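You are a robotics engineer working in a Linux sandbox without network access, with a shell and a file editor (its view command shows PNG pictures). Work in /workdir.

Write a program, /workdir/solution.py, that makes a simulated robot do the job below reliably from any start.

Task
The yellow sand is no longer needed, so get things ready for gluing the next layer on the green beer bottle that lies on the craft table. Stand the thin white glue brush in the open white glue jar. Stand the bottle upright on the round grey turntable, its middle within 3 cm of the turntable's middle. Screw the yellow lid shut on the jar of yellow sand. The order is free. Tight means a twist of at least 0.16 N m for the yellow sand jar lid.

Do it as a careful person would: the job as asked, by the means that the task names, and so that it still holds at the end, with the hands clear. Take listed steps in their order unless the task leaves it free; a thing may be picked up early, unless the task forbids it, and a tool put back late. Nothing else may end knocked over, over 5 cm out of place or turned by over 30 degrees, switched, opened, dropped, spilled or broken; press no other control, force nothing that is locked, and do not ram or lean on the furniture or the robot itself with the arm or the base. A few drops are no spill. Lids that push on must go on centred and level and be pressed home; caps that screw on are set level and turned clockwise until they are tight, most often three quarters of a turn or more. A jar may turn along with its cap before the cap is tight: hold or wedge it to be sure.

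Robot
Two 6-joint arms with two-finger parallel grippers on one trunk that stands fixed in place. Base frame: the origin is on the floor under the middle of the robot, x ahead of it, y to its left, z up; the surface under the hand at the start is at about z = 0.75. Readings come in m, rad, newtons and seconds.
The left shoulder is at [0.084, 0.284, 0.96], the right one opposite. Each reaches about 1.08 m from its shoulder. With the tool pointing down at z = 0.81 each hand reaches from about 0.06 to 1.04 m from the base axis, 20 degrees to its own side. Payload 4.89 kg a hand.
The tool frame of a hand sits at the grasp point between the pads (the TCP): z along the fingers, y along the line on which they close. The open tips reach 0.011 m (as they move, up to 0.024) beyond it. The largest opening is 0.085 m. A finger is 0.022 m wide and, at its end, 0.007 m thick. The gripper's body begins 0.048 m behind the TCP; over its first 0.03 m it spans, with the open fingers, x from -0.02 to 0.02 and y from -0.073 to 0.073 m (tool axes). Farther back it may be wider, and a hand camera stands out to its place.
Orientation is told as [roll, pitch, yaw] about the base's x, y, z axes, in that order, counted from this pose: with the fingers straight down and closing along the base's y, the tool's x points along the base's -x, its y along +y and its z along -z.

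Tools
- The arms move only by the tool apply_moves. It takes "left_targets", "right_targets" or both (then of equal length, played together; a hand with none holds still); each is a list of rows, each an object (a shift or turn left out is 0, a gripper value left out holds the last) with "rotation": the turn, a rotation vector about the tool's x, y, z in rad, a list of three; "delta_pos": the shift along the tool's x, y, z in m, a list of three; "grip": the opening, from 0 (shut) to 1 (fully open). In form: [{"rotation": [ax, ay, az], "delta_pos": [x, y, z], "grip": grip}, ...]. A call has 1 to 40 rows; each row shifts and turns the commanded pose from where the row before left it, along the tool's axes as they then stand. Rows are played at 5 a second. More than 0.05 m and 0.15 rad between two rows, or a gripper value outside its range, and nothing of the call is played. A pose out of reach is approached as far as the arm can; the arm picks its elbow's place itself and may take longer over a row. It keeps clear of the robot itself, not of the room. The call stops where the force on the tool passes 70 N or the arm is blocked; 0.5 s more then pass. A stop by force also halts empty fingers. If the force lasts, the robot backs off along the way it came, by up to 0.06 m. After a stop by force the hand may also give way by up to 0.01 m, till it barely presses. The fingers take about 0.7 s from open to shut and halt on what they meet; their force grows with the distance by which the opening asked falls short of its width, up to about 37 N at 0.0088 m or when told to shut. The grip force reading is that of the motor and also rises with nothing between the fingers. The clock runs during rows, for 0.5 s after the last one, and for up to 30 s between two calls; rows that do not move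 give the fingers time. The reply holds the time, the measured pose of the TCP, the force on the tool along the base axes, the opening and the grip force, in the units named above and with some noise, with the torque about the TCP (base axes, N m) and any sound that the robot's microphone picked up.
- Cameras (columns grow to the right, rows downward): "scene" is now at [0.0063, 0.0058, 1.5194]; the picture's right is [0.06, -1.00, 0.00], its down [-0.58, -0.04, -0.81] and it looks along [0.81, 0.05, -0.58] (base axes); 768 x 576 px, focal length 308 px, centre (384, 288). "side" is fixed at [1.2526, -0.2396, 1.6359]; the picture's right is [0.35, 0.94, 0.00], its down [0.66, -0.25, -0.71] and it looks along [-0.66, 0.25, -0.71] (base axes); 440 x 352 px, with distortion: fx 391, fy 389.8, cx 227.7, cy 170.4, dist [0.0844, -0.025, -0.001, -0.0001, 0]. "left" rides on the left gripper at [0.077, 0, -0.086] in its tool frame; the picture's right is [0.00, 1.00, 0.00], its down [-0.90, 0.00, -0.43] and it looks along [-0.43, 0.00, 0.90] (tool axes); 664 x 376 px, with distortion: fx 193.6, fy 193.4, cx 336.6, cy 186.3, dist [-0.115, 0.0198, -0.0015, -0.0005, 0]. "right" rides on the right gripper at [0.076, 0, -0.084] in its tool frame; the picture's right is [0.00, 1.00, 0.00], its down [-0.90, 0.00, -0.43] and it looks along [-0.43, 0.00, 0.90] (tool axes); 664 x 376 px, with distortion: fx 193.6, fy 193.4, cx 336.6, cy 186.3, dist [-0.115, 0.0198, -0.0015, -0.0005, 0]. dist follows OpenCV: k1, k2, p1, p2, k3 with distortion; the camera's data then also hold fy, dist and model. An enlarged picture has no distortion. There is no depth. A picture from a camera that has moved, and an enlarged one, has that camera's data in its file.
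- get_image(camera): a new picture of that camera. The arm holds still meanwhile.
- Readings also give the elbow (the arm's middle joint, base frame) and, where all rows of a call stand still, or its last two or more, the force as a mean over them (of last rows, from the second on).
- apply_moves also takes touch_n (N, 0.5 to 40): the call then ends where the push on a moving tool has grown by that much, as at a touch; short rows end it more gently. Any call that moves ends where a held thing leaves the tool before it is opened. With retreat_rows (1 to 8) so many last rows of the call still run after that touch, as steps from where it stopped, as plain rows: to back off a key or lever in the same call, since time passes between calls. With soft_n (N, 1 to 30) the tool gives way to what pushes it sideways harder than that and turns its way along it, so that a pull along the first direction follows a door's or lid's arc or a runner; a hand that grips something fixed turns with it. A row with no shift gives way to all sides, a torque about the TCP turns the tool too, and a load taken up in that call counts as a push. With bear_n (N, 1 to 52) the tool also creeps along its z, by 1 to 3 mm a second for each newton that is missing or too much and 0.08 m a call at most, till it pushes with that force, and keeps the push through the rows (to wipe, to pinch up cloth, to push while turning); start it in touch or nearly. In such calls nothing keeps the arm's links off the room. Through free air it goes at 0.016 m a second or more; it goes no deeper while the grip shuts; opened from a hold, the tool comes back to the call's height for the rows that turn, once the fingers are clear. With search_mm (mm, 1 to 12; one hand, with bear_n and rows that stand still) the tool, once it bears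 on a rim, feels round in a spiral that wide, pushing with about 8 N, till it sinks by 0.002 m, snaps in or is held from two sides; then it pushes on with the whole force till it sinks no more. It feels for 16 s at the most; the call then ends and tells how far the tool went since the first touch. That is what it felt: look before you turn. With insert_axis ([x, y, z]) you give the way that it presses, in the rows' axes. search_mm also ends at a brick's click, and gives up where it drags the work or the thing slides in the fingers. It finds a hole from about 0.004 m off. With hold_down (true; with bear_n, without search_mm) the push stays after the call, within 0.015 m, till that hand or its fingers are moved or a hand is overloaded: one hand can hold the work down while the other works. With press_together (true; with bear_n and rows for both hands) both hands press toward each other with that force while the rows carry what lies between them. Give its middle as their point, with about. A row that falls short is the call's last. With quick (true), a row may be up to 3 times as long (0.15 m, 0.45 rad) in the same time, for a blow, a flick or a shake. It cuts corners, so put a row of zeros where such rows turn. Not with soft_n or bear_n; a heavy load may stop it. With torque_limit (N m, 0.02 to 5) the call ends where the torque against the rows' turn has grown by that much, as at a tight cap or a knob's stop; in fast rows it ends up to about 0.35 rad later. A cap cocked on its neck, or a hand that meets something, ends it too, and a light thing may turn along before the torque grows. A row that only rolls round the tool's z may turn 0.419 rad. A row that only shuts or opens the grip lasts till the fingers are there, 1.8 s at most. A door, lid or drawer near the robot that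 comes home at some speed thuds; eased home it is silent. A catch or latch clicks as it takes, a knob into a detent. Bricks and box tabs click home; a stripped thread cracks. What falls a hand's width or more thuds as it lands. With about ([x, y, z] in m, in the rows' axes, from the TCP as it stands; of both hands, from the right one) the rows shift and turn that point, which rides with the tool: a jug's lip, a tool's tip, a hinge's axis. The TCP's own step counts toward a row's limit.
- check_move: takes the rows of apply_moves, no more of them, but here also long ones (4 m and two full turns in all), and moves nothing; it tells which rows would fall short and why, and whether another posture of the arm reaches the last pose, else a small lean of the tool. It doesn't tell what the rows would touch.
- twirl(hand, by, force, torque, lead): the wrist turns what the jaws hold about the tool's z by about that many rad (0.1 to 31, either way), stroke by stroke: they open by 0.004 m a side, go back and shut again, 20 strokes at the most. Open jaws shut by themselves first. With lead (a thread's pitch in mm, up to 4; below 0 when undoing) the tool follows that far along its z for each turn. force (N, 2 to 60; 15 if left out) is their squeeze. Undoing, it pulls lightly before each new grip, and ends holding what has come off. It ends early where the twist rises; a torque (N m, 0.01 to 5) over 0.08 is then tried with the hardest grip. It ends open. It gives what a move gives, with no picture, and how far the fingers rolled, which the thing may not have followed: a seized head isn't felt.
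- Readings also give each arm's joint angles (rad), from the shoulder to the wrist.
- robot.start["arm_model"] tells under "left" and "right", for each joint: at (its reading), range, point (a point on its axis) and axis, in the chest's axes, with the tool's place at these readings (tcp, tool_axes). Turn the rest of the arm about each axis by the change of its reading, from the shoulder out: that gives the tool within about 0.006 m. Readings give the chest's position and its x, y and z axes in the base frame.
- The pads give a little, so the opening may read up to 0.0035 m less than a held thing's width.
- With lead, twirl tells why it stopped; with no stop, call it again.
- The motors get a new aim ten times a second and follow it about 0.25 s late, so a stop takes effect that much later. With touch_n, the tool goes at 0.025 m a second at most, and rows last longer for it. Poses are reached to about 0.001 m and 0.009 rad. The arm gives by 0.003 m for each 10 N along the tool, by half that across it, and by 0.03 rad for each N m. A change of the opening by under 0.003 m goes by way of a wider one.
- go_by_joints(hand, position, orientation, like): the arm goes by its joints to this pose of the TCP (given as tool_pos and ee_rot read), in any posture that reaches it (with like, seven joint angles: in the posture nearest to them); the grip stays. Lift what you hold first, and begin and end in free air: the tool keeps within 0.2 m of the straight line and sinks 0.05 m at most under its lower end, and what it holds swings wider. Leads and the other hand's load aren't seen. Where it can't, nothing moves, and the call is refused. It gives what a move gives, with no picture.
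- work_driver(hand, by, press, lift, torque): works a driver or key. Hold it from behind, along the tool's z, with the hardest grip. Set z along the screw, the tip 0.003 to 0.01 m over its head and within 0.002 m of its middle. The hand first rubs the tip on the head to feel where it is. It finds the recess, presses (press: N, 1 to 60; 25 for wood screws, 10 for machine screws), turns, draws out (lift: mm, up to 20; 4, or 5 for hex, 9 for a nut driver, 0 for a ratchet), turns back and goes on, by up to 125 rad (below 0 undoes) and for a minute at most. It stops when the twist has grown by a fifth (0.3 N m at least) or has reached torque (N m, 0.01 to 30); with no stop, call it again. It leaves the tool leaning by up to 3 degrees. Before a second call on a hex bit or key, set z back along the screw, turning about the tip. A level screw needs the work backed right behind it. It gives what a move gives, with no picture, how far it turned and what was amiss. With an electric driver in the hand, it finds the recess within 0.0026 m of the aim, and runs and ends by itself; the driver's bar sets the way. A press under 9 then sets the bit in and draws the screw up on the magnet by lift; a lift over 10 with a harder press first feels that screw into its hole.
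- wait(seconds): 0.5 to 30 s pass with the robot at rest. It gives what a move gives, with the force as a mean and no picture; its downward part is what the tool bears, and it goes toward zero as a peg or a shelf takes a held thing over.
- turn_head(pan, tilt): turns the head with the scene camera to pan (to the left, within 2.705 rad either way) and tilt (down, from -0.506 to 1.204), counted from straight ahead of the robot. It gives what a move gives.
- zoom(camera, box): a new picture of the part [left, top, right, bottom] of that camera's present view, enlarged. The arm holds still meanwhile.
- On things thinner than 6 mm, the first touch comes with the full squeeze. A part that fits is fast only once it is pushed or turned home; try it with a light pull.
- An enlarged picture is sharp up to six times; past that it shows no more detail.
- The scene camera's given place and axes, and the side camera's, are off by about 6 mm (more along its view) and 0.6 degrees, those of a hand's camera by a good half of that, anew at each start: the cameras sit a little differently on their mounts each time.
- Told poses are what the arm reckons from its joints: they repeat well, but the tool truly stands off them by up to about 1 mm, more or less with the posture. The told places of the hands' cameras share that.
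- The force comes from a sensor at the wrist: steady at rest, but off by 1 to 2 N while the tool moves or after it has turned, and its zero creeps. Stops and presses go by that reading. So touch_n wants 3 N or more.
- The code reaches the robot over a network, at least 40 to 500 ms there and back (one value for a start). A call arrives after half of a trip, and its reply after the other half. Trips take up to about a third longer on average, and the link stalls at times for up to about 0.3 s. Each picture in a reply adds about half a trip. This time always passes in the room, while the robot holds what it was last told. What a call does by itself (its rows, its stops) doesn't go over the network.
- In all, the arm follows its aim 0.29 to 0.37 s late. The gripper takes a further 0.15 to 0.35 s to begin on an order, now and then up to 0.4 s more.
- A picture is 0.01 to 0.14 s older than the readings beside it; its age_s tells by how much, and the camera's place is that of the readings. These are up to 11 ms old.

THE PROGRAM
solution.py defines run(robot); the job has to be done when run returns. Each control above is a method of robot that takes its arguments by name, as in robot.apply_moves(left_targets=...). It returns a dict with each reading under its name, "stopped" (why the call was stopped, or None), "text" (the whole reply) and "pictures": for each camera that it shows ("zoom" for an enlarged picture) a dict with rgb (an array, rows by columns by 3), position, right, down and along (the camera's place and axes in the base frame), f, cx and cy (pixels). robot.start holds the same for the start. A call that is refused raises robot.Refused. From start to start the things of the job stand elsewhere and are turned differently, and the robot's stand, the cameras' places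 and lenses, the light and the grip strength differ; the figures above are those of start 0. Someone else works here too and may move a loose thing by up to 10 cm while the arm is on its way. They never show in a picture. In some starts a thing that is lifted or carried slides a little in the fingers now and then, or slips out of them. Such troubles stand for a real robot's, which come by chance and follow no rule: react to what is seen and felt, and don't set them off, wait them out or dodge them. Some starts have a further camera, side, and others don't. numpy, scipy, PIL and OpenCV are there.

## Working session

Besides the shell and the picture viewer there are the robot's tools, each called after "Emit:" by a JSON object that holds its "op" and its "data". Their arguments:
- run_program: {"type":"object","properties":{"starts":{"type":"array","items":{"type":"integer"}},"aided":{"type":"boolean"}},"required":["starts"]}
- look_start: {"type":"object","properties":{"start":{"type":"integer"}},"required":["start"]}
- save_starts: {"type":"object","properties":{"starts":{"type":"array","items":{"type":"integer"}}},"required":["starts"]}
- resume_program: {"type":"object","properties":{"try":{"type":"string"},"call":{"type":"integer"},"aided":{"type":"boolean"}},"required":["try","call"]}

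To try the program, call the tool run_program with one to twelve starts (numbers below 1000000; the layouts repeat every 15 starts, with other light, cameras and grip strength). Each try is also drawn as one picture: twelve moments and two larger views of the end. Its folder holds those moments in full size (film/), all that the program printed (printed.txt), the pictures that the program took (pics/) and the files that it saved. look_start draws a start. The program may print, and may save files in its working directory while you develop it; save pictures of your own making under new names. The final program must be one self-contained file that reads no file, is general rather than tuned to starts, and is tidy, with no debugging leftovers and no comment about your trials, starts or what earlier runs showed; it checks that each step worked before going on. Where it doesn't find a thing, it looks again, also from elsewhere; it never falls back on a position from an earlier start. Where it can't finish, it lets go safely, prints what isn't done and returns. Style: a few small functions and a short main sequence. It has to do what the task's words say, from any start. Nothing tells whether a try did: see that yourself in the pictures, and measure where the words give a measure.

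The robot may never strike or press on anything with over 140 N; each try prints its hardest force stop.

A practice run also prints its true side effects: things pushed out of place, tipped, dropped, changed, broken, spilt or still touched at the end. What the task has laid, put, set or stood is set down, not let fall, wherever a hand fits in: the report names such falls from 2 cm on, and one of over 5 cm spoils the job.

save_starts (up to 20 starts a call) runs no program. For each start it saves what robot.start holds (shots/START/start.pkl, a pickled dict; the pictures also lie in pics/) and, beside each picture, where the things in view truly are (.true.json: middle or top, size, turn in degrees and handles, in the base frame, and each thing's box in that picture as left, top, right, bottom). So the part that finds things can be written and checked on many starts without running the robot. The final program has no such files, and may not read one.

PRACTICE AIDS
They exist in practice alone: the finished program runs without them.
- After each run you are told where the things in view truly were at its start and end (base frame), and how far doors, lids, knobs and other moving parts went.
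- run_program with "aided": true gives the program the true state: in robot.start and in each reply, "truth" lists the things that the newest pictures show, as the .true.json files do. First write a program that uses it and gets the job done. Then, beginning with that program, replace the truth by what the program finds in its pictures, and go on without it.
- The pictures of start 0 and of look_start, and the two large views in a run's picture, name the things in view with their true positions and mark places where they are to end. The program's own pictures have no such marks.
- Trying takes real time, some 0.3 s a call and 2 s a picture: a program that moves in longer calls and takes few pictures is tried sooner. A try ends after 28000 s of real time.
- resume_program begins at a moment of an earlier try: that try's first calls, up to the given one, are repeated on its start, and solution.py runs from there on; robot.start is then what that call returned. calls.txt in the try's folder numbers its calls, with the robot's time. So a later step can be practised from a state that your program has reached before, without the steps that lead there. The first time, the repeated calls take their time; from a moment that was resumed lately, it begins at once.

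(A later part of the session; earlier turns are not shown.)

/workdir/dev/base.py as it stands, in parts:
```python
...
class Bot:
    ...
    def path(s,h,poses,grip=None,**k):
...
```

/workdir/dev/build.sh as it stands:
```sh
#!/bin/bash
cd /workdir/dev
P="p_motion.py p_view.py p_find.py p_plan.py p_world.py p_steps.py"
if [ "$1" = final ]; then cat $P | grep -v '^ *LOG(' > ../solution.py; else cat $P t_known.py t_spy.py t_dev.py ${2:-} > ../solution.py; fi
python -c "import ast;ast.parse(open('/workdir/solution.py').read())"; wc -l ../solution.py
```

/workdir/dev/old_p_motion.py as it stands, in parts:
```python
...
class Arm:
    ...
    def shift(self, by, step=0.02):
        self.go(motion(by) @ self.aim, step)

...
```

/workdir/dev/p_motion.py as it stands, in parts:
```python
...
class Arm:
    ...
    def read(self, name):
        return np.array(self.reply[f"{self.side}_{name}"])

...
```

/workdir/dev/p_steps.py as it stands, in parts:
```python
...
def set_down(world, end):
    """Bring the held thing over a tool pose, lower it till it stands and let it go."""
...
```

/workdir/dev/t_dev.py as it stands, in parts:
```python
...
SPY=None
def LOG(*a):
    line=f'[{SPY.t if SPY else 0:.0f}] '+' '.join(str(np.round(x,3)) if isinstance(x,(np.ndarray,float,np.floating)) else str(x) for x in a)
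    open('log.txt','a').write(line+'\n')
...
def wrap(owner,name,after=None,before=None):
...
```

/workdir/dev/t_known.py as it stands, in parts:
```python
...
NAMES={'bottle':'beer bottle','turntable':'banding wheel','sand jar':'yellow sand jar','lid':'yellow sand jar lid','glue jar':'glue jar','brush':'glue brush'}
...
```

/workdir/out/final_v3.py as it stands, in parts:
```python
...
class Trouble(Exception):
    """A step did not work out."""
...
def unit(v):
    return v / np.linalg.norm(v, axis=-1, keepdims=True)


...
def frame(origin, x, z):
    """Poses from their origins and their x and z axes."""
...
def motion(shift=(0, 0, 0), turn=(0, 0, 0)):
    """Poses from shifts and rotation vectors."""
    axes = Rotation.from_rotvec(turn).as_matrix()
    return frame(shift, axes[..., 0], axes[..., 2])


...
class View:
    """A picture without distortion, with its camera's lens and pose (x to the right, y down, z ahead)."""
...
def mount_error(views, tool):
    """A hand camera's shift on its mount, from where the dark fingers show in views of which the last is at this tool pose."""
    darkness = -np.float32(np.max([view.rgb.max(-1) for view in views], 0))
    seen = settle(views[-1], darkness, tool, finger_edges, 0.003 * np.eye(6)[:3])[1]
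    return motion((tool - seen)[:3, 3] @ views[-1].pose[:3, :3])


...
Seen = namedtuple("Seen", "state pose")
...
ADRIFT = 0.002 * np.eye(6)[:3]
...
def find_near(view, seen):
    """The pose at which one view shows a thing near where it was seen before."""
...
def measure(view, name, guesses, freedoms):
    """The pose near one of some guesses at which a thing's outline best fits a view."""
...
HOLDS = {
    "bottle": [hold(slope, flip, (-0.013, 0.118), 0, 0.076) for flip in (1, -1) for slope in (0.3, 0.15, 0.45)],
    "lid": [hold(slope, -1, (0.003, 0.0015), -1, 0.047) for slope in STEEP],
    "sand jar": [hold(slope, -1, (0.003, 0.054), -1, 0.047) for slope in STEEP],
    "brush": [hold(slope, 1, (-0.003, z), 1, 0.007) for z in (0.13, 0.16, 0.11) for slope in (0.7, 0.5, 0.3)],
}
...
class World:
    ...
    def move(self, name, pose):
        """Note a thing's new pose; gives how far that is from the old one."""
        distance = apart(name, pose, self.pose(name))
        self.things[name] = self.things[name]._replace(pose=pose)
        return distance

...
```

```bash
cd /workdir && cat dev/t_dev.py; cat dev/t_known.py
```

```text
# dev harness
import traceback, sys
SPY=None
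def LOG(*a):
    line=f'[{SPY.t if SPY else 0:.0f}] '+' '.join(str(np.round(x,3)) if isinstance(x,(np.ndarray,float,np.floating)) else str(x) for x in a)
    open('log.txt','a').write(line+'\n')
def e_of(n,P):
    t=SPY.T.get(NAMES[n])
    if t is None: return '?'
    Q=true_pose(n,t); L=SHAPES[n][-1][1]
    return str((1000*(carry(P,np.array([L/2*UP]))-carry(Q,np.array([L/2*UP])))[0]).round(1))+f'a{np.degrees(np.arccos(np.clip(P[:3,2]@Q[:3,2],-1,1))):.1f}t{t.get("tilt")}'
def wrap(owner,name,after=None,before=None):
    ns=owner if isinstance(owner,dict) else None
    f=ns[name] if ns else getattr(owner,name)
    def g(*a,**k):
        if before: before(*a,**k)
        r=f(*a,**k)
        if after: after(r,*a,**k)
        return r
    if ns: ns[name]=g
    else: setattr(owner,name,g)
def tag(t): SPY.tag=t
G=globals(); NS=[0]
def pre_survey(w): NS[0]+=1; tag('survey' if NS[0]==1 else f'survey{NS[0]}')
def post_survey(r,w):
    tag('close'); LOG('SURVEY',' | '.join(f'{s.state} {e_of(n,s.pose)}' for n,s in w.things.items())); np.save(f'free{NS[0]}.npy',w.free.astype(np.float16))
wrap(World,'survey',post_survey,pre_survey)
FITS=[]
wrap(G,'find',lambda r,*a: FITS.append(f'{r[0]*100:.0f}'))
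wrap(G,'find_things',lambda r,*a: LOG('fits',' '.join(f'{k}={f}' for k,f in zip(LOOKS,FITS[-len(LOOKS):]))))
wrap(G,'settle',lambda r,*a: FITS.append(f's{r[0]*100:.0f}'))
wrap(World,'inspect',lambda r,w,v,n: LOG('inspect',n,'moved',r,FITS[-3:] if n=='bottle' else FITS[-1],e_of(n,w.pose(n))))
wrap(World,'track',lambda r,w,v,n: LOG('track',r,FITS[-2:],e_of(n,w.pose(n))))
wrap(G,'measure',lambda r,v,n,g,f: LOG('measure',n,FITS[-1],'shift',(r-g[-1])[:3,3]*1000,e_of(n,r)) if f is ADRIFT else None)
wrap(G,'plan_transfer',lambda r,room,gr,n,p,g: LOG('plan',n,r[0],[i for i,h in enumerate(HOLDS[n]) if h is r[1]],best_hold(room,r[0],n,p,r[1])[0],best_hold(gr,r[0],n,g,r[1],True)[0]))
UPF=[]
wrap(G,'match_upright',lambda r,*a: UPF.append(r[0]))
wrap(G,'handle_shows',lambda r,*a: LOG('handle',r,np.mean(sorted(UPF[-24:])[-5:])))
wrap(G,'bottle_lean',lambda r,*a: LOG('lean',np.degrees(r),UPF[-1],'true',SPY.T['beer bottle'].get('tilt')))
wrap(G,'let_go',None,lambda w: LOG('let go',w.held.name,e_of(w.held.name,w.held.arm.aim@np.linalg.inv(w.held.grasp)),'foot z',(w.held.arm.aim@np.linalg.inv(w.held.grasp))[2,3]))
wrap(Arm,'twirl',lambda r,a,**k: LOG('twirl',{k:v for k,v in a.reply.items() if not k.startswith(('left','right','chest','head','truth','text','pictures'))}))
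wrap(G,'recover',None,lambda w: LOG('RECOVER',str(sys.exc_info()[1]),[f.name for f in traceback.extract_tb(sys.exc_info()[2]) if f.name!='g']))
_run=run
def run(robot):
    global SPY
    SPY=Spy(robot)
    try: _run(SPY)
    finally:
        for p in SPY.pics: p['rgb']=cv2.imencode('.png',p['rgb'])[1]
        pickle.dump(SPY.pics,open('pics.pkl','wb'))

import pickle, time
np.set_printoptions(precision=3,suppress=True,linewidth=200)
NAMES={'bottle':'beer bottle','turntable':'banding wheel','sand jar':'yellow sand jar','lid':'yellow sand jar lid','glue jar':'glue jar','brush':'glue brush'}
def known_heights(d):
    X,Y=np.meshgrid(np.arange(*AREA[:,0],CELL)-d[0],np.arange(*AREA[:,1],CELL)-d[1],indexing='ij'); H=np.zeros_like(X)
    for x,y,top,r in [(.846,.343,.772,.117),(.9,-.29,.807,.082),(.945,-.125,.782,.05),(.77,-.435,.80,.031),(.545,.495,.875,.048),(.8,-.005,.85,.036),(.815,-.095,.81,.03),(.55,.005,.831,.025),(.558,-.09,.831,.025),(.677,-.076,.79,.042),(.677,-.076,.832,.012),(.545,-.435,.85,.015),(.54,-.188,.975,.02),(.56,-.185,.975,.02),(.59,-.18,.975,.02),(.56,-.185,.88,.03)]:
        m=np.hypot(X-x,Y-y)<r+.003; H[m]=np.maximum(H[m],top)
    H[(abs(X-.585)<.075)&(abs(Y+.58)<.11)]=.925
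    return H
free_of=free_space
def true_pose(n,t):
    L=SHAPES[n][-1][1] if n!='sand jar' else 0.078
    if n=='turntable': return motion(np.array(t['top'])-L*UP)
    c=np.array(t['centre']); yaw=np.radians(t['yaw'])
    if n=='bottle' and t['tilt']>45: ax=level(yaw-np.pi/2); return frame(c-L/2*ax,UP,ax)
    if n=='brush' and t['tilt']<45: ax=-level(yaw); return frame(c-L/2*ax,UP,ax)
    return motion(c-L/2*UP)
```

```bash
cd /workdir && cat > dev/t_x7.py <<'EOF'

class Stop(Exception): pass
def post_press(r,w,seat,first):
    LOG('  truth lid',SPY.T.get(NAMES['lid']),'| jar',SPY.T.get(NAMES['sand jar'],{}).get('centre'),'| tcp',w.held.arm.aim[:3,3].round(4).tolist(),'seat',seat[:3,3].round(4).tolist(),'F',w.held.arm.read('force'))
wrap(G,'lid_sinks',post_press)
def stop(*a): raise Stop
wrap(G,'put_lid_on',stop)
wrap(G,'recover',stop)
_run2=run
def run(robot):
    with suppress(Stop): _run2(robot)
EOF
dev/build.sh dev t_x7.py
```

```text
1170 ../solution.py
```

Emit:
{"op": "run_program", "data": {"starts": [121], "aided": true}}

```text
start 121: the program ran to its end; ended at 127 s after 71 calls; force stops 0; side effects: none; picture: runs/048_start121/film.png
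truly, at the start (base frame, m): glue brush middle [0.643, 0.381, 0.754], turned -110.0 degrees; glue jar middle [0.528, 0.353, 0.797], turned 90.0 degrees; beer bottle middle [0.564, 0.19, 0.787], turned -148.0 degrees; banding wheel top [0.585, -0.355, 0.812], turned 90.0 degrees; yellow sand jar middle [0.913, -0.067, 0.789], turned 44.0 degrees; small spray bottle trigger middle [0.54, -0.23, 0.93], turned to -0.0 degrees (shut 0.0, open 20.0); small spray bottle middle [0.51, -0.235, 0.862], turned -170.0 degrees; red sand jar lid middle [0.508, -0.14, 0.826], turned 87.0 degrees; pink paint tube cap middle [0.515, 0.422, 0.845], turned 37.0 degrees; paint bottle cap middle [0.5, 0.437, 0.85], turned 60.0 degrees; paint bottle cap middle [0.489, 0.456, 0.862], turned 110.0 degrees; purple paint tube cap middle [0.465, 0.436, 0.845], turned -67.0 degrees; white paint tube cap middle [0.525, 0.458, 0.846], turned 108.0 degrees; banding wheel plate middle [0.585, -0.355, 0.805], turned to -0.0 degrees (shut 0.0, open 360.0); funnel middle [0.627, -0.126, 0.791], turned -70.0 degrees; blue sand jar lid middle [0.5, -0.045, 0.826], turned 78.0 degrees
truly, at the end (base frame, m): glue brush middle [0.643, 0.381, 0.754], turned -110.0 degrees; glue jar middle [0.528, 0.353, 0.797], turned 90.0 degrees; beer bottle middle [0.564, 0.19, 0.787], turned -148.0 degrees; banding wheel top [0.585, -0.355, 0.812], turned 90.0 degrees; yellow sand jar middle [0.912, -0.065, 0.789], turned 43.0 degrees; yellow sand jar lid middle [0.912, -0.065, 0.829], turned 127.0 degrees; sponge middle [0.895, -0.175, 0.766]; rinsing glass middle [0.75, -0.055, 0.8], turned 90.0 degrees; mixing cup middle [0.765, -0.145, 0.78], turned 90.0 degrees; water bowl middle [0.85, -0.34, 0.778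], turned 90.0 degrees; funnel middle [0.627, -0.126, 0.791], turned -70.0 degrees; tubes drawer middle [0.541, -0.681, 0.867], slid to 0.0 (shut 0.0, open 0.095); spares drawer middle [0.541, -0.579, 0.867], slid to 0.0 (shut 0.0, open 0.095); mini drawer chest middle [0.535, -0.63, 0.835], turned 90.0 degrees; small spray bottle trigger middle [0.54, -0.23, 0.93], turned to -0.0 degrees (shut 0.0, open 20.0); plate middle [0.796, 0.293, 0.761], turned 90.0 degrees
truly, parts that move: small spray bottle trigger turns from 0 (shut) to 20 (open) degrees: -0 at the start, -0 to -0 on the way, -0 at the end; banding wheel plate turns from 0 (shut) to 360 (open) degrees: -0 at the start, -0 to -0 on the way, -0 at the end; tubes drawer slides from 0 (shut) to 95 (open) mm: 0 at the start, 0 to 0 on the way, 0 at the end; spares drawer slides from 0 (shut) to 95 (open) mm: 0 at the start, 0 to 0 on the way, 0 at the end; corks drawer slides from 0 (shut) to 95 (open) mm: 0 at the start, 0 to 0 on the way, 0 at the end; sticks drawer slides from 0 (shut) to 95 (open) mm: 0 at the start, 0 to 0 on the way, 0 at the end; dial turns from 0 (shut) to 355 (open) degrees: 0 at the start, 0 to 0 on the way, 0 at the end
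```

```bash
cd /workdir && cut -c1-330 runs/048_start121/log.txt; cat > dev/s49.py <<'EOF'
import sys,json,glob,pickle
exec(open('/workdir/out/final_v3.py').read())
np.set_printoptions(precision=1,suppress=True,linewidth=200)
def pic(path):
    p=json.load(open(path[:-4]+'.json')); p['rgb']=cv2.imread(path)[...,::-1].copy()
    for k in ('position','right','down','along'): p[k]=np.array(p[k])
    return p
A=[p for p in pickle.load(open('/workdir/runs/048_start121/pics.pkl','rb')) if p['cam']=='left']
campose=lambda p: frame(p['position'],unit(p['right']),unit(p['along']))
Tz=np.linalg.inv(campose(A[-1]))@A[-1]['tools']['left']; Tw=np.linalg.inv(campose(A[0]))@A[0]['tools']['left']
R='/workdir/runs/047_start121/pics/'
def rng(a,b,s='*'): return [f for f in sorted(glob.glob(R+s+'.png')) if a<=int(f.split('/')[-1][:3])<=b]
P=[pic(f) for f in rng(1,64,'*_left')]
M=mount_error([View(p) for p in P],campose(P[-1])@Tw); print('mount',M[:3,3]*1000)
for f in rng(70,252,'*_zoom'):
    n=int(f.split('/')[-1][:3]); p=pic(f); tool=campose(p)@Tz; v=View(p,M)
    slope=np.arcsin(-tool[2,2]); g=min(HOLDS['lid'],key=lambda h:abs(h[2,2]-tool[2,2]))
    if n in (70,115,172,241):
        L=find_near(v,Seen('lid',motion([0.86,-0.0,0.75]))); print(n,'TAKE tcp',tool[:3,3]*1000,'slope',round(slope,3),'lid',L[:3,3]*1000); continue
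    guess=tool@np.linalg.inv(g); L=measure(v,'lid',[guess],ADRIFT)
    s=''
    if tool[2,3]>0.86: s='jar '+str(find_near(v,Seen('open jar',motion([0.913,-0.067,0.75])))[:3,3]*1000)
    print(n,'tcp',tool[:3,3]*1000,'slope',round(slope,3),'nominal',(guess[:3,3]-[0,0,0.823])*1000,'measured',(L[:3,3]-[0,0,.823])*1000,'shift(tool)',(L-guess)[:3,3]@tool[:3,:3]*1000,s)
EOF
python dev/s49.py
```

```text
[62] fits turntable=65 glue jar=31 open jar=27 capped jar=8 lid=52 lying bottle=57 standing bottle=10 lying brush=33
[62] SURVEY open jar [-1.  0.  0.]a0.0t0 | glue jar [ 3.  -1.  -0.5]a0.0t0 | lying brush [2.4 2.5 0. ]a0.0t1 | lid [-1.  -1.   0.5]a0.0t0 | lying bottle [ 1.5 -0.6  1. ]a0.5t90 | turntable [1.5 3.  0. ]a0.0tNone
[62] plan lid left [2] 0.03 0.046
[97] inspect lid moved 0.002 88 [-0.2  1.   0.5]a0.0t0
[112] inspect sand jar moved 0.002 47 [-1.   1.6  0. ]a0.0t0
[112] measure lid s77 shift [ 0.725  0.373 -1.577] [ 0.5  1.2 -2.2]a0.2t3
[123] measure lid s73 shift [ 0.286 -0.26   0.561] [ 0.3  0.9 -0.7]a0.2t2
[123] press True [ 0.821 -0.757 -0.196]
[123]   truth lid {'name': 'yellow sand jar lid', 'centre': [0.913, -0.068, 0.829], 'size': [0.048, 0.047, 0.011], 'yaw': 127.0, 'tilt': 2, 'foot_top_z': [0.823, 0.836]} | jar [0.912, -0.066, 0.79] | tcp [0.9102, -0.0643, 0.8492] seat [0.91, -0.064, 0.85] F [-0.1  0.2  1.1]
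[123] let go lid [ 0.3  0.9 -0.7]a0.2t2 foot z 0.823
mount [ 0.6 -3.9  4.5]
70 TAKE tcp [904.1  29.1 855.9] slope 1.074 lid [905.2  25.6 750. ]
78 tcp [885.6  -7.5 888.6] slope 1.066 nominal [886.9 -10.8  40.2] measured [887.7 -11.1  39.2] shift(tool) [ 0.  -0.6  1.2] jar [912.2 -65.4 750. ]
83 tcp [910.  -63.5 852.7] slope 1.066 nominal [911.4 -66.9   4.3] measured [912.2 -67.3   4.2] shift(tool) [ 0.6 -0.6  0.5] 
87 tcp [885.2  -7.5 887.7] slope 1.074 nominal [886.6 -10.7  39.3] measured [887.4 -11.   38.3] shift(tool) [ 0.  -0.6  1.2] jar [911.8 -65.4 750. ]
92 tcp [910.9 -64.3 852.4] slope 1.072 nominal [912.4 -67.4   4. ] measured [913.3 -67.9   3.7] shift(tool) [ 0.5 -0.6  0.7] 
96 tcp [885.7  -6.5 889.3] slope 1.074 nominal [887.   -9.7  40.9] measured [887.7 -10.   40.3] shift(tool) [ 0.3 -0.5  0.8] jar [911.8 -65.4 750. ]
101 tcp [909.7 -61.7 853.2] slope 1.074 nominal [911.  -64.9   4.8] measured [911.8 -65.4   4.6] shift(tool) [ 0.7 -0.5  0.5] 
105 tcp [885.7  -7.6 888.5] slope 1.066 nominal [887.1 -11.   40.1] measured [887.8 -11.4  39.5] shift(tool) [ 0.3 -0.5  0.9] jar [911.8 -65.4 750. ]
115 TAKE tcp [905.4  28.5 855. ] slope 1.065 lid [905.6  25.6 750. ]
122 tcp [886.1  -7.8 888.6] slope 1.073 nominal [887.6 -10.9  40.2] measured [888.7 -12.2  39.8] shift(tool) [ 1.2 -0.5  1.1] jar [911.8 -65.4 750. ]
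127 tcp [910.1 -62.2 855.3] slope 1.068 nominal [911.6 -65.4   7. ] measured [912.8 -66.6   7.7] shift(tool) [ 1.7 -0.6  0.1] 
131 tcp [884.9  -6.  887.7] slope 1.072 nominal [886.2  -9.2  39.3] measured [887.3 -10.3  39.4] shift(tool) [ 1.3 -0.6  0.6] jar [911.8 -65.4 750. ]
135 tcp [910.  -63.8 857.4] slope 1.066 nominal [911.3 -67.2   9. ] measured [912.3 -68.   10.2] shift(tool) [ 1.5 -0.5 -0.5] 
139 tcp [884.3  -6.1 887.2] slope 1.076 nominal [885.7  -9.2  38.8] measured [886.6  -9.7  39. ] shift(tool) [ 0.8 -0.6  0.2] jar [911.8 -65.4 750. ]
144 tcp [909.8 -61.9 857.7] slope 1.075 nominal [911.2 -65.    9.3] measured [912.1 -65.7  10.1] shift(tool) [ 1.3 -0.6 -0.2] 
147 tcp [884.6  -6.9 887.7] slope 1.076 nominal [886.  -10.   39.3] measured [886.8  -9.9  39.4] shift(tool) [ 0.3 -0.7  0.1] jar [911.8 -65.4 750. ]
152 tcp [911.4 -63.5 859.1] slope 1.073 nominal [912.8 -66.6  10.7] measured [913.6 -67.   11.3] shift(tool) [ 0.9 -0.5 -0.3] 
155 tcp [885.3  -6.3 888. ] slope 1.066 nominal [886.7  -9.7  39.6] measured [887.5  -9.7  39.7] shift(tool) [ 0.4 -0.7  0.1] jar [911.8 -65.  750. ]
160 tcp [910.1 -64.3 858.3] slope 1.056 nominal [911.7 -67.9  10. ] measured [912.6 -68.2  10.5] shift(tool) [ 0.8 -0.7 -0.2] 
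163 tcp [886.   -7.4 888.8] slope 1.08 nominal [887.2 -10.4  40.4] measured [887.8  -9.9  40.2] shift(tool) [-0.3 -0.8  0.1] jar [911.  -64.2 750. ]
172 TAKE tcp [905.8  30.4 863.6] slope 1.071 lid [905.2  24.8 750. ]
241 TAKE tcp [897.1  26.  853. ] slope 1.076 lid [899.2  24.  750. ]
247 tcp [879.4 -10.2 888.8] slope 1.074 nominal [881.2 -13.1  40.4] measured [882.  -13.3  38.7] shift(tool) [-0.4 -0.6  1.7] jar [910.6 -64.2 750. ]
252 tcp [909.  -62.3 848.8] slope 1.072 nominal [911.  -65.2   0.4] measured [912.  -65.4  -1. ] shift(tool) [-0.  -0.7  1.6] 
```

```bash
cd /workdir && cat > solution.py <<'EOF'
def run(robot):
    r = robot.get_image(camera="left")
    print(r["left_tool_pos"], r["left_force"], r["left_grasp_force"], [t for t in r["truth"] if "yellow" in t["name"]])
EOF
```

```text
(no output)
```

Emit:
{"op": "resume_program", "data": {"try": "047_start121", "call": 65, "aided": true}}

```text
start 121: the program crashed; ended at 93 s after 1 calls; force stops 0; side effects: sand yellow/cap is still touched; picture: runs/049_start121/film.png
truly, at the start (base frame, m): glue brush middle [0.643, 0.381, 0.754], turned -110.0 degrees; glue jar middle [0.528, 0.353, 0.797], turned 90.0 degrees; beer bottle middle [0.564, 0.19, 0.787], turned -148.0 degrees; banding wheel top [0.585, -0.355, 0.812], turned 90.0 degrees; yellow sand jar middle [0.913, -0.067, 0.789], turned 44.0 degrees; small spray bottle trigger middle [0.54, -0.23, 0.93], turned to -0.0 degrees (shut 0.0, open 20.0); small spray bottle middle [0.51, -0.235, 0.862], turned -170.0 degrees; red sand jar lid middle [0.508, -0.14, 0.826], turned 87.0 degrees; pink paint tube cap middle [0.515, 0.422, 0.845], turned 37.0 degrees; paint bottle cap middle [0.5, 0.437, 0.85], turned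 60.0 degrees; paint bottle cap middle [0.489, 0.456, 0.862], turned 110.0 degrees; purple paint tube cap middle [0.465, 0.436, 0.845], turned -67.0 degrees; white paint tube cap middle [0.525, 0.458, 0.846], turned 108.0 degrees; banding wheel plate middle [0.585, -0.355, 0.805], turned to -0.0 degrees (shut 0.0, open 360.0); funnel middle [0.627, -0.126, 0.791], turned -70.0 degrees; blue sand jar lid middle [0.5, -0.045, 0.826], turned 78.0 degrees
truly, at the end (base frame, m): glue brush middle [0.643, 0.381, 0.754], turned -110.0 degrees; glue jar middle [0.528, 0.353, 0.797], turned 90.0 degrees; beer bottle middle [0.564, 0.19, 0.787], turned -148.0 degrees; banding wheel top [0.585, -0.355, 0.812], turned 90.0 degrees; yellow sand jar middle [0.913, -0.067, 0.789], turned 44.0 degrees; yellow sand jar lid middle [0.888, -0.012, 0.869], turned 108.0 degrees; rinsing glass middle [0.75, -0.055, 0.8], turned 90.0 degrees; sponge middle [0.895, -0.175, 0.766]; mixing cup middle [0.765, -0.145, 0.78], turned 90.0 degrees; funnel middle [0.627, -0.126, 0.791], turned -70.0 degrees; tubes drawer middle [0.541, -0.681, 0.867], slid to 0.0 (shut 0.0, open 0.095); plate middle [0.796, 0.293, 0.761], turned 90.0 degrees; spares drawer middle [0.541, -0.579, 0.867], slid to 0.0 (shut 0.0, open 0.095); water bowl middle [0.85, -0.34, 0.778], turned 90.0 degrees; mini drawer chest middle [0.535, -0.63, 0.835], turned 90.0 degrees; blue sand jar lid middle [0.5, -0.045, 0.826], turned 78.0 degrees
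truly, parts that move: small spray bottle trigger turns from 0 (shut) to 20 (open) degrees: -0 at the start, -0 to -0 on the way, -0 at the end; banding wheel plate turns from 0 (shut) to 360 (open) degrees: -0 at the start, -0 to -0 on the way, -0 at the end; tubes drawer slides from 0 (shut) to 95 (open) mm: 0 at the start, 0 to 0 on the way, 0 at the end; spares drawer slides from 0 (shut) to 95 (open) mm: 0 at the start, 0 to 0 on the way, 0 at the end; corks drawer slides from 0 (shut) to 95 (open) mm: 0 at the start, 0 to 0 on the way, 0 at the end; sticks drawer slides from 0 (shut) to 95 (open) mm: 0 at the start, 0 to 0 on the way, 0 at the end; dial turns from 0 (shut) to 355 (open) degrees: 0 at the start, 0 to 0 on the way, 0 at the end
Traceback (most recent call last):
  File "solution.py", line 3, in run
    print(r["left_tool_pos"], r["left_force"], r["left_grasp_force"], [t for t in r["truth"] if "yellow" in t["name"]])
          ~^^^^^^^^^^^^^^^^^
KeyError: 'left_tool_pos'
```

Emit:
{"op": "resume_program", "data": {"try": "047_start121", "call": 100, "aided": true}}

```text
start 121: the program crashed; ended at 161 s after 1 calls; force stops 0; side effects: none; picture: runs/050_start121/film.png
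truly, at the start (base frame, m): glue brush middle [0.643, 0.381, 0.754], turned -110.0 degrees; glue jar middle [0.528, 0.353, 0.797], turned 90.0 degrees; beer bottle middle [0.564, 0.19, 0.787], turned -148.0 degrees; banding wheel top [0.585, -0.355, 0.812], turned 90.0 degrees; yellow sand jar middle [0.913, -0.067, 0.789], turned 44.0 degrees; small spray bottle trigger middle [0.54, -0.23, 0.93], turned to -0.0 degrees (shut 0.0, open 20.0); small spray bottle middle [0.51, -0.235, 0.862], turned -170.0 degrees; red sand jar lid middle [0.508, -0.14, 0.826], turned 87.0 degrees; pink paint tube cap middle [0.515, 0.422, 0.845], turned 37.0 degrees; paint bottle cap middle [0.5, 0.437, 0.85], turned 60.0 degrees; paint bottle cap middle [0.489, 0.456, 0.862], turned 110.0 degrees; purple paint tube cap middle [0.465, 0.436, 0.845], turned -67.0 degrees; white paint tube cap middle [0.525, 0.458, 0.846], turned 108.0 degrees; banding wheel plate middle [0.585, -0.355, 0.805], turned to -0.0 degrees (shut 0.0, open 360.0); funnel middle [0.627, -0.126, 0.791], turned -70.0 degrees; blue sand jar lid middle [0.5, -0.045, 0.826], turned 78.0 degrees
truly, at the end (base frame, m): glue brush middle [0.643, 0.381, 0.754], turned -110.0 degrees; glue jar middle [0.528, 0.353, 0.797], turned 90.0 degrees; beer bottle middle [0.564, 0.19, 0.787], turned -148.0 degrees; banding wheel top [0.585, -0.355, 0.812], turned 90.0 degrees; yellow sand jar middle [0.913, -0.067, 0.789], turned 44.0 degrees; yellow sand jar lid middle [0.839, 0.036, 0.755], turned 105.0 degrees; rinsing glass middle [0.75, -0.055, 0.8], turned 90.0 degrees; sponge middle [0.895, -0.175, 0.766]; mixing cup middle [0.765, -0.145, 0.78], turned 90.0 degrees; plate middle [0.796, 0.293, 0.761], turned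 90.0 degrees; funnel middle [0.627, -0.126, 0.791], turned -70.0 degrees; tubes drawer middle [0.541, -0.681, 0.867], slid to 0.0 (shut 0.0, open 0.095); spares drawer middle [0.541, -0.579, 0.867], slid to 0.0 (shut 0.0, open 0.095); mini drawer chest middle [0.535, -0.63, 0.835], turned 90.0 degrees; water bowl middle [0.85, -0.34, 0.778], turned 90.0 degrees; blue sand jar lid middle [0.5, -0.045, 0.826], turned 78.0 degrees
truly, parts that move: small spray bottle trigger turns from 0 (shut) to 20 (open) degrees: -0 at the start, -0 to -0 on the way, -0 at the end; banding wheel plate turns from 0 (shut) to 360 (open) degrees: -0 at the start, -0 to -0 on the way, -0 at the end; tubes drawer slides from 0 (shut) to 95 (open) mm: 0 at the start, 0 to 0 on the way, 0 at the end; spares drawer slides from 0 (shut) to 95 (open) mm: 0 at the start, 0 to 0 on the way, 0 at the end
Traceback (most recent call last):
  File "solution.py", line 3, in run
    print(r["left_tool_pos"], r["left_force"], r["left_grasp_force"], [t for t in r["truth"] if "yellow" in t["name"]])
          ~^^^^^^^^^^^^^^^^^
KeyError: 'left_tool_pos'
```

Emit:
{"op": "resume_program", "data": {"try": "047_start121", "call": 128, "aided": true}}

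```text
start 121: the program crashed; ended at 231 s after 1 calls; force stops 0; side effects: none; picture: runs/051_start121/film.png
truly, at the start (base frame, m): glue brush middle [0.643, 0.381, 0.754], turned -110.0 degrees; glue jar middle [0.528, 0.353, 0.797], turned 90.0 degrees; beer bottle middle [0.564, 0.19, 0.787], turned -148.0 degrees; banding wheel top [0.585, -0.355, 0.812], turned 90.0 degrees; yellow sand jar middle [0.913, -0.067, 0.789], turned 44.0 degrees; small spray bottle trigger middle [0.54, -0.23, 0.93], turned to -0.0 degrees (shut 0.0, open 20.0); small spray bottle middle [0.51, -0.235, 0.862], turned -170.0 degrees; red sand jar lid middle [0.508, -0.14, 0.826], turned 87.0 degrees; pink paint tube cap middle [0.515, 0.422, 0.845], turned 37.0 degrees; paint bottle cap middle [0.5, 0.437, 0.85], turned 60.0 degrees; paint bottle cap middle [0.489, 0.456, 0.862], turned 110.0 degrees; purple paint tube cap middle [0.465, 0.436, 0.845], turned -67.0 degrees; white paint tube cap middle [0.525, 0.458, 0.846], turned 108.0 degrees; banding wheel plate middle [0.585, -0.355, 0.805], turned to -0.0 degrees (shut 0.0, open 360.0); funnel middle [0.627, -0.126, 0.791], turned -70.0 degrees; blue sand jar lid middle [0.5, -0.045, 0.826], turned 78.0 degrees
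truly, at the end (base frame, m): glue brush middle [0.643, 0.381, 0.754], turned -110.0 degrees; glue jar middle [0.528, 0.353, 0.797], turned 90.0 degrees; beer bottle middle [0.564, 0.19, 0.787], turned -148.0 degrees; banding wheel top [0.585, -0.355, 0.812], turned 90.0 degrees; yellow sand jar middle [0.913, -0.07, 0.789], turned 44.0 degrees; yellow sand jar lid middle [0.839, 0.036, 0.755], turned 105.0 degrees; rinsing glass middle [0.75, -0.055, 0.8], turned 90.0 degrees; sponge middle [0.895, -0.175, 0.766]; mixing cup middle [0.765, -0.145, 0.78], turned 90.0 degrees; plate middle [0.796, 0.293, 0.761], turned 90.0 degrees; funnel middle [0.627, -0.126, 0.791], turned -70.0 degrees; tubes drawer middle [0.541, -0.681, 0.867], slid to 0.0 (shut 0.0, open 0.095); spares drawer middle [0.541, -0.579, 0.867], slid to 0.0 (shut 0.0, open 0.095); mini drawer chest middle [0.535, -0.63, 0.835], turned 90.0 degrees; water bowl middle [0.85, -0.34, 0.778], turned 90.0 degrees; blue sand jar middle [0.5, -0.045, 0.789], turned 78.0 degrees
truly, parts that move: small spray bottle trigger turns from 0 (shut) to 20 (open) degrees: -0 at the start, -0 to -0 on the way, -0 at the end; banding wheel plate turns from 0 (shut) to 360 (open) degrees: -0 at the start, -0 to -0 on the way, -0 at the end; tubes drawer slides from 0 (shut) to 95 (open) mm: 0 at the start, 0 to 0 on the way, 0 at the end; spares drawer slides from 0 (shut) to 95 (open) mm: 0 at the start, 0 to 0 on the way, 0 at the end
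Traceback (most recent call last):
  File "solution.py", line 3, in run
    print(r["left_tool_pos"], r["left_force"], r["left_grasp_force"], [t for t in r["truth"] if "yellow" in t["name"]])
          ~^^^^^^^^^^^^^^^^^
KeyError: 'left_tool_pos'
```

```bash
cd /workdir && dev/build.sh final && cmp solution.py out/final_v3.py && echo same; grep -n "def put_lid_on" -A 18 dev/p_steps.py; sed -n 84,100p runs/050_start121/calls.txt 2>/dev/null | tr '\n' ';'
```

```text
1055 ../solution.py
same
176:def put_lid_on(world):
177-    """Set the lid on the jar. It may tilt in the fingers unseen, so it is laid down and taken anew after a few misses."""
178-    spots = sorted(product(range(-2, 3), (-1, 0, 1)), key=lambda spot: np.hypot(spot[0] - 0.1, 1.8 * spot[1]))
179-    for batch in (spots[:3], spots[:5], spots[5:10], spots[10:]):
180-        take(world, "lid")
181-        if world.lid_upturned:
182-            turn_lid_over(world)
183-        if fit_lid(world, batch):
184-            let_go(world)
185-            del world.things["lid"]
186-            world.things["sand jar"] = Seen("capped jar", world.pose("sand jar"))
187-            return
188-        set_down(world, world.held.home @ world.held.grasp)
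189-    raise Trouble("the lid does not go onto the jar")
190-
191-
192-def tighten(arm, room, lid, pose):
193-    """Turn a lid whose jar is held fast, from this tool pose, till it is tight."""
194-    arm.travel(room, way_out(pose, 0.03)[-1])
84 133.1 s apply_moves;85 136.4 s apply_moves;86 136.6 s zoom;87 141.1 s apply_moves;88 143.0 s apply_moves;89 145.2 s apply_moves;90 146.5 s apply_moves;91 148.4 s apply_moves;92 150.0 s apply_moves;93 151.2 s apply_moves;94 151.3 s zoom;95 153.0 s apply_moves;96 156.3 s apply_moves;97 157.7 s apply_moves;98 159.4 s apply_moves;99 161.0 s apply_moves;100 161.1 s zoom;
```

```bash
cd /workdir && for f in runs/0{39,40,41,42,48}_*/log.txt; do echo -n "$(dirname $f | sed s,runs/,,): "; python - "$f" <<'EOF'
import sys,re
out=[]
last=''
for l in open(sys.argv[1]):
    if 'plan lid' in l: out.append('|')
    m=re.search(r'measure lid .*t(\d+)\s*$',l)
    if m: last=m.group(1)
    m=re.search(r'press (\w+) \[(.*)\]',l)
    if m:
        v=[float(x) for x in m.group(2).split()]; out.append(f'{sum(v)/len(v):.1f}(t{last})'+('' if m.group(1)=='True' else '!'))
print(' '.join(out))
EOF
done
```

```text
039_start100: | 8.4(t1) 4.2(t1)
039_start86: | | | 6.2(t179) 6.8(t176) 9.6(t171) 8.0(t171) 9.2(t164) 10.9(t161) 7.9(t159) 9.7(t160) 9.6(t160) 9.0(t155) 8.5(t157) | 6.6(t1) 7.2(t2) 5.2(t13) 9.7(t13) -2.3(t21)
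039_start87: | | | |
039_start89: | | 0.4(t0)
039_start90: | | 1.1(t2)
039_start91: | | 6.3(t1) 6.2(t1) 5.1(t1) 5.9(t1) 1.1(t1)
039_start92: | |
040_*: 041_start100: | 3.7(t0) 4.7(t6) 4.4(t6) 5.9(t6) 5.4(t11) 5.0(t10) -1.9(t14) | 4.8(t1) 4.3(t1) -0.4(t1)
041_start86: | | 3.0(t1)
041_start87: | | 2.1(t1)
041_start92: | | 4.5(t0) 4.8(t0) -0.6(t0)
041_start93: | 1.2(t2)
041_start95: | 3.4(t0) 4.4(t0) -0.6(t0)
042_start100: | 5.0(t0) 5.0(t0) 5.3(t0) | 5.1(t0) 5.0(t0) 0.2(t0)
042_start91: | | 4.7(t1) 4.5(t1) 4.1(t0) | 0.7(t0)
042_start94: | 3.5(t0) 2.9(t0) | 3.5(t0) 4.1(t0) -0.9(t0)
042_start96: | -0.0(t0)
048_start121: | -0.0(t2)Traceback (most recent call last):
  File "<stdin>", line 4, in <module>
FileNotFoundError: [Errno 2] No such file or directory: 'runs/040_*/log.txt'
```

```bash
cd /workdir && python - <<'EOF'
p='dev/p_steps.py'; s=open(p).read()
old='''        set_down(world, world.held.home @ world.held.grasp)
    raise Trouble("the lid does not go onto the jar")'''
new='''        _, _, grasp, home = world.held
        set_down(world, home @ grasp)
        world.move("lid", home)
    raise Trouble("the lid does not go onto the jar")'''
assert s.count(old)==1
open(p,'w').write(s.replace(old,new))
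EOF
dev/build.sh final && diff out/final_v3.py solution.py; cp solution.py out/final_v4.py; python -m pyflakes solution.py 2>&1 | head; grep -n -i -e "open(" -e LOG -e truth -e "start [0-9]" solution.py | grep -v -i "np.log\|logs\| log "
```

```text
1057 ../solution.py
943c943,945
<         set_down(world, world.held.home @ world.held.grasp)
---
>         _, _, grasp, home = world.held
>         set_down(world, home @ grasp)
>         world.move("lid", home)
python3.13: No module named pyflakes
```

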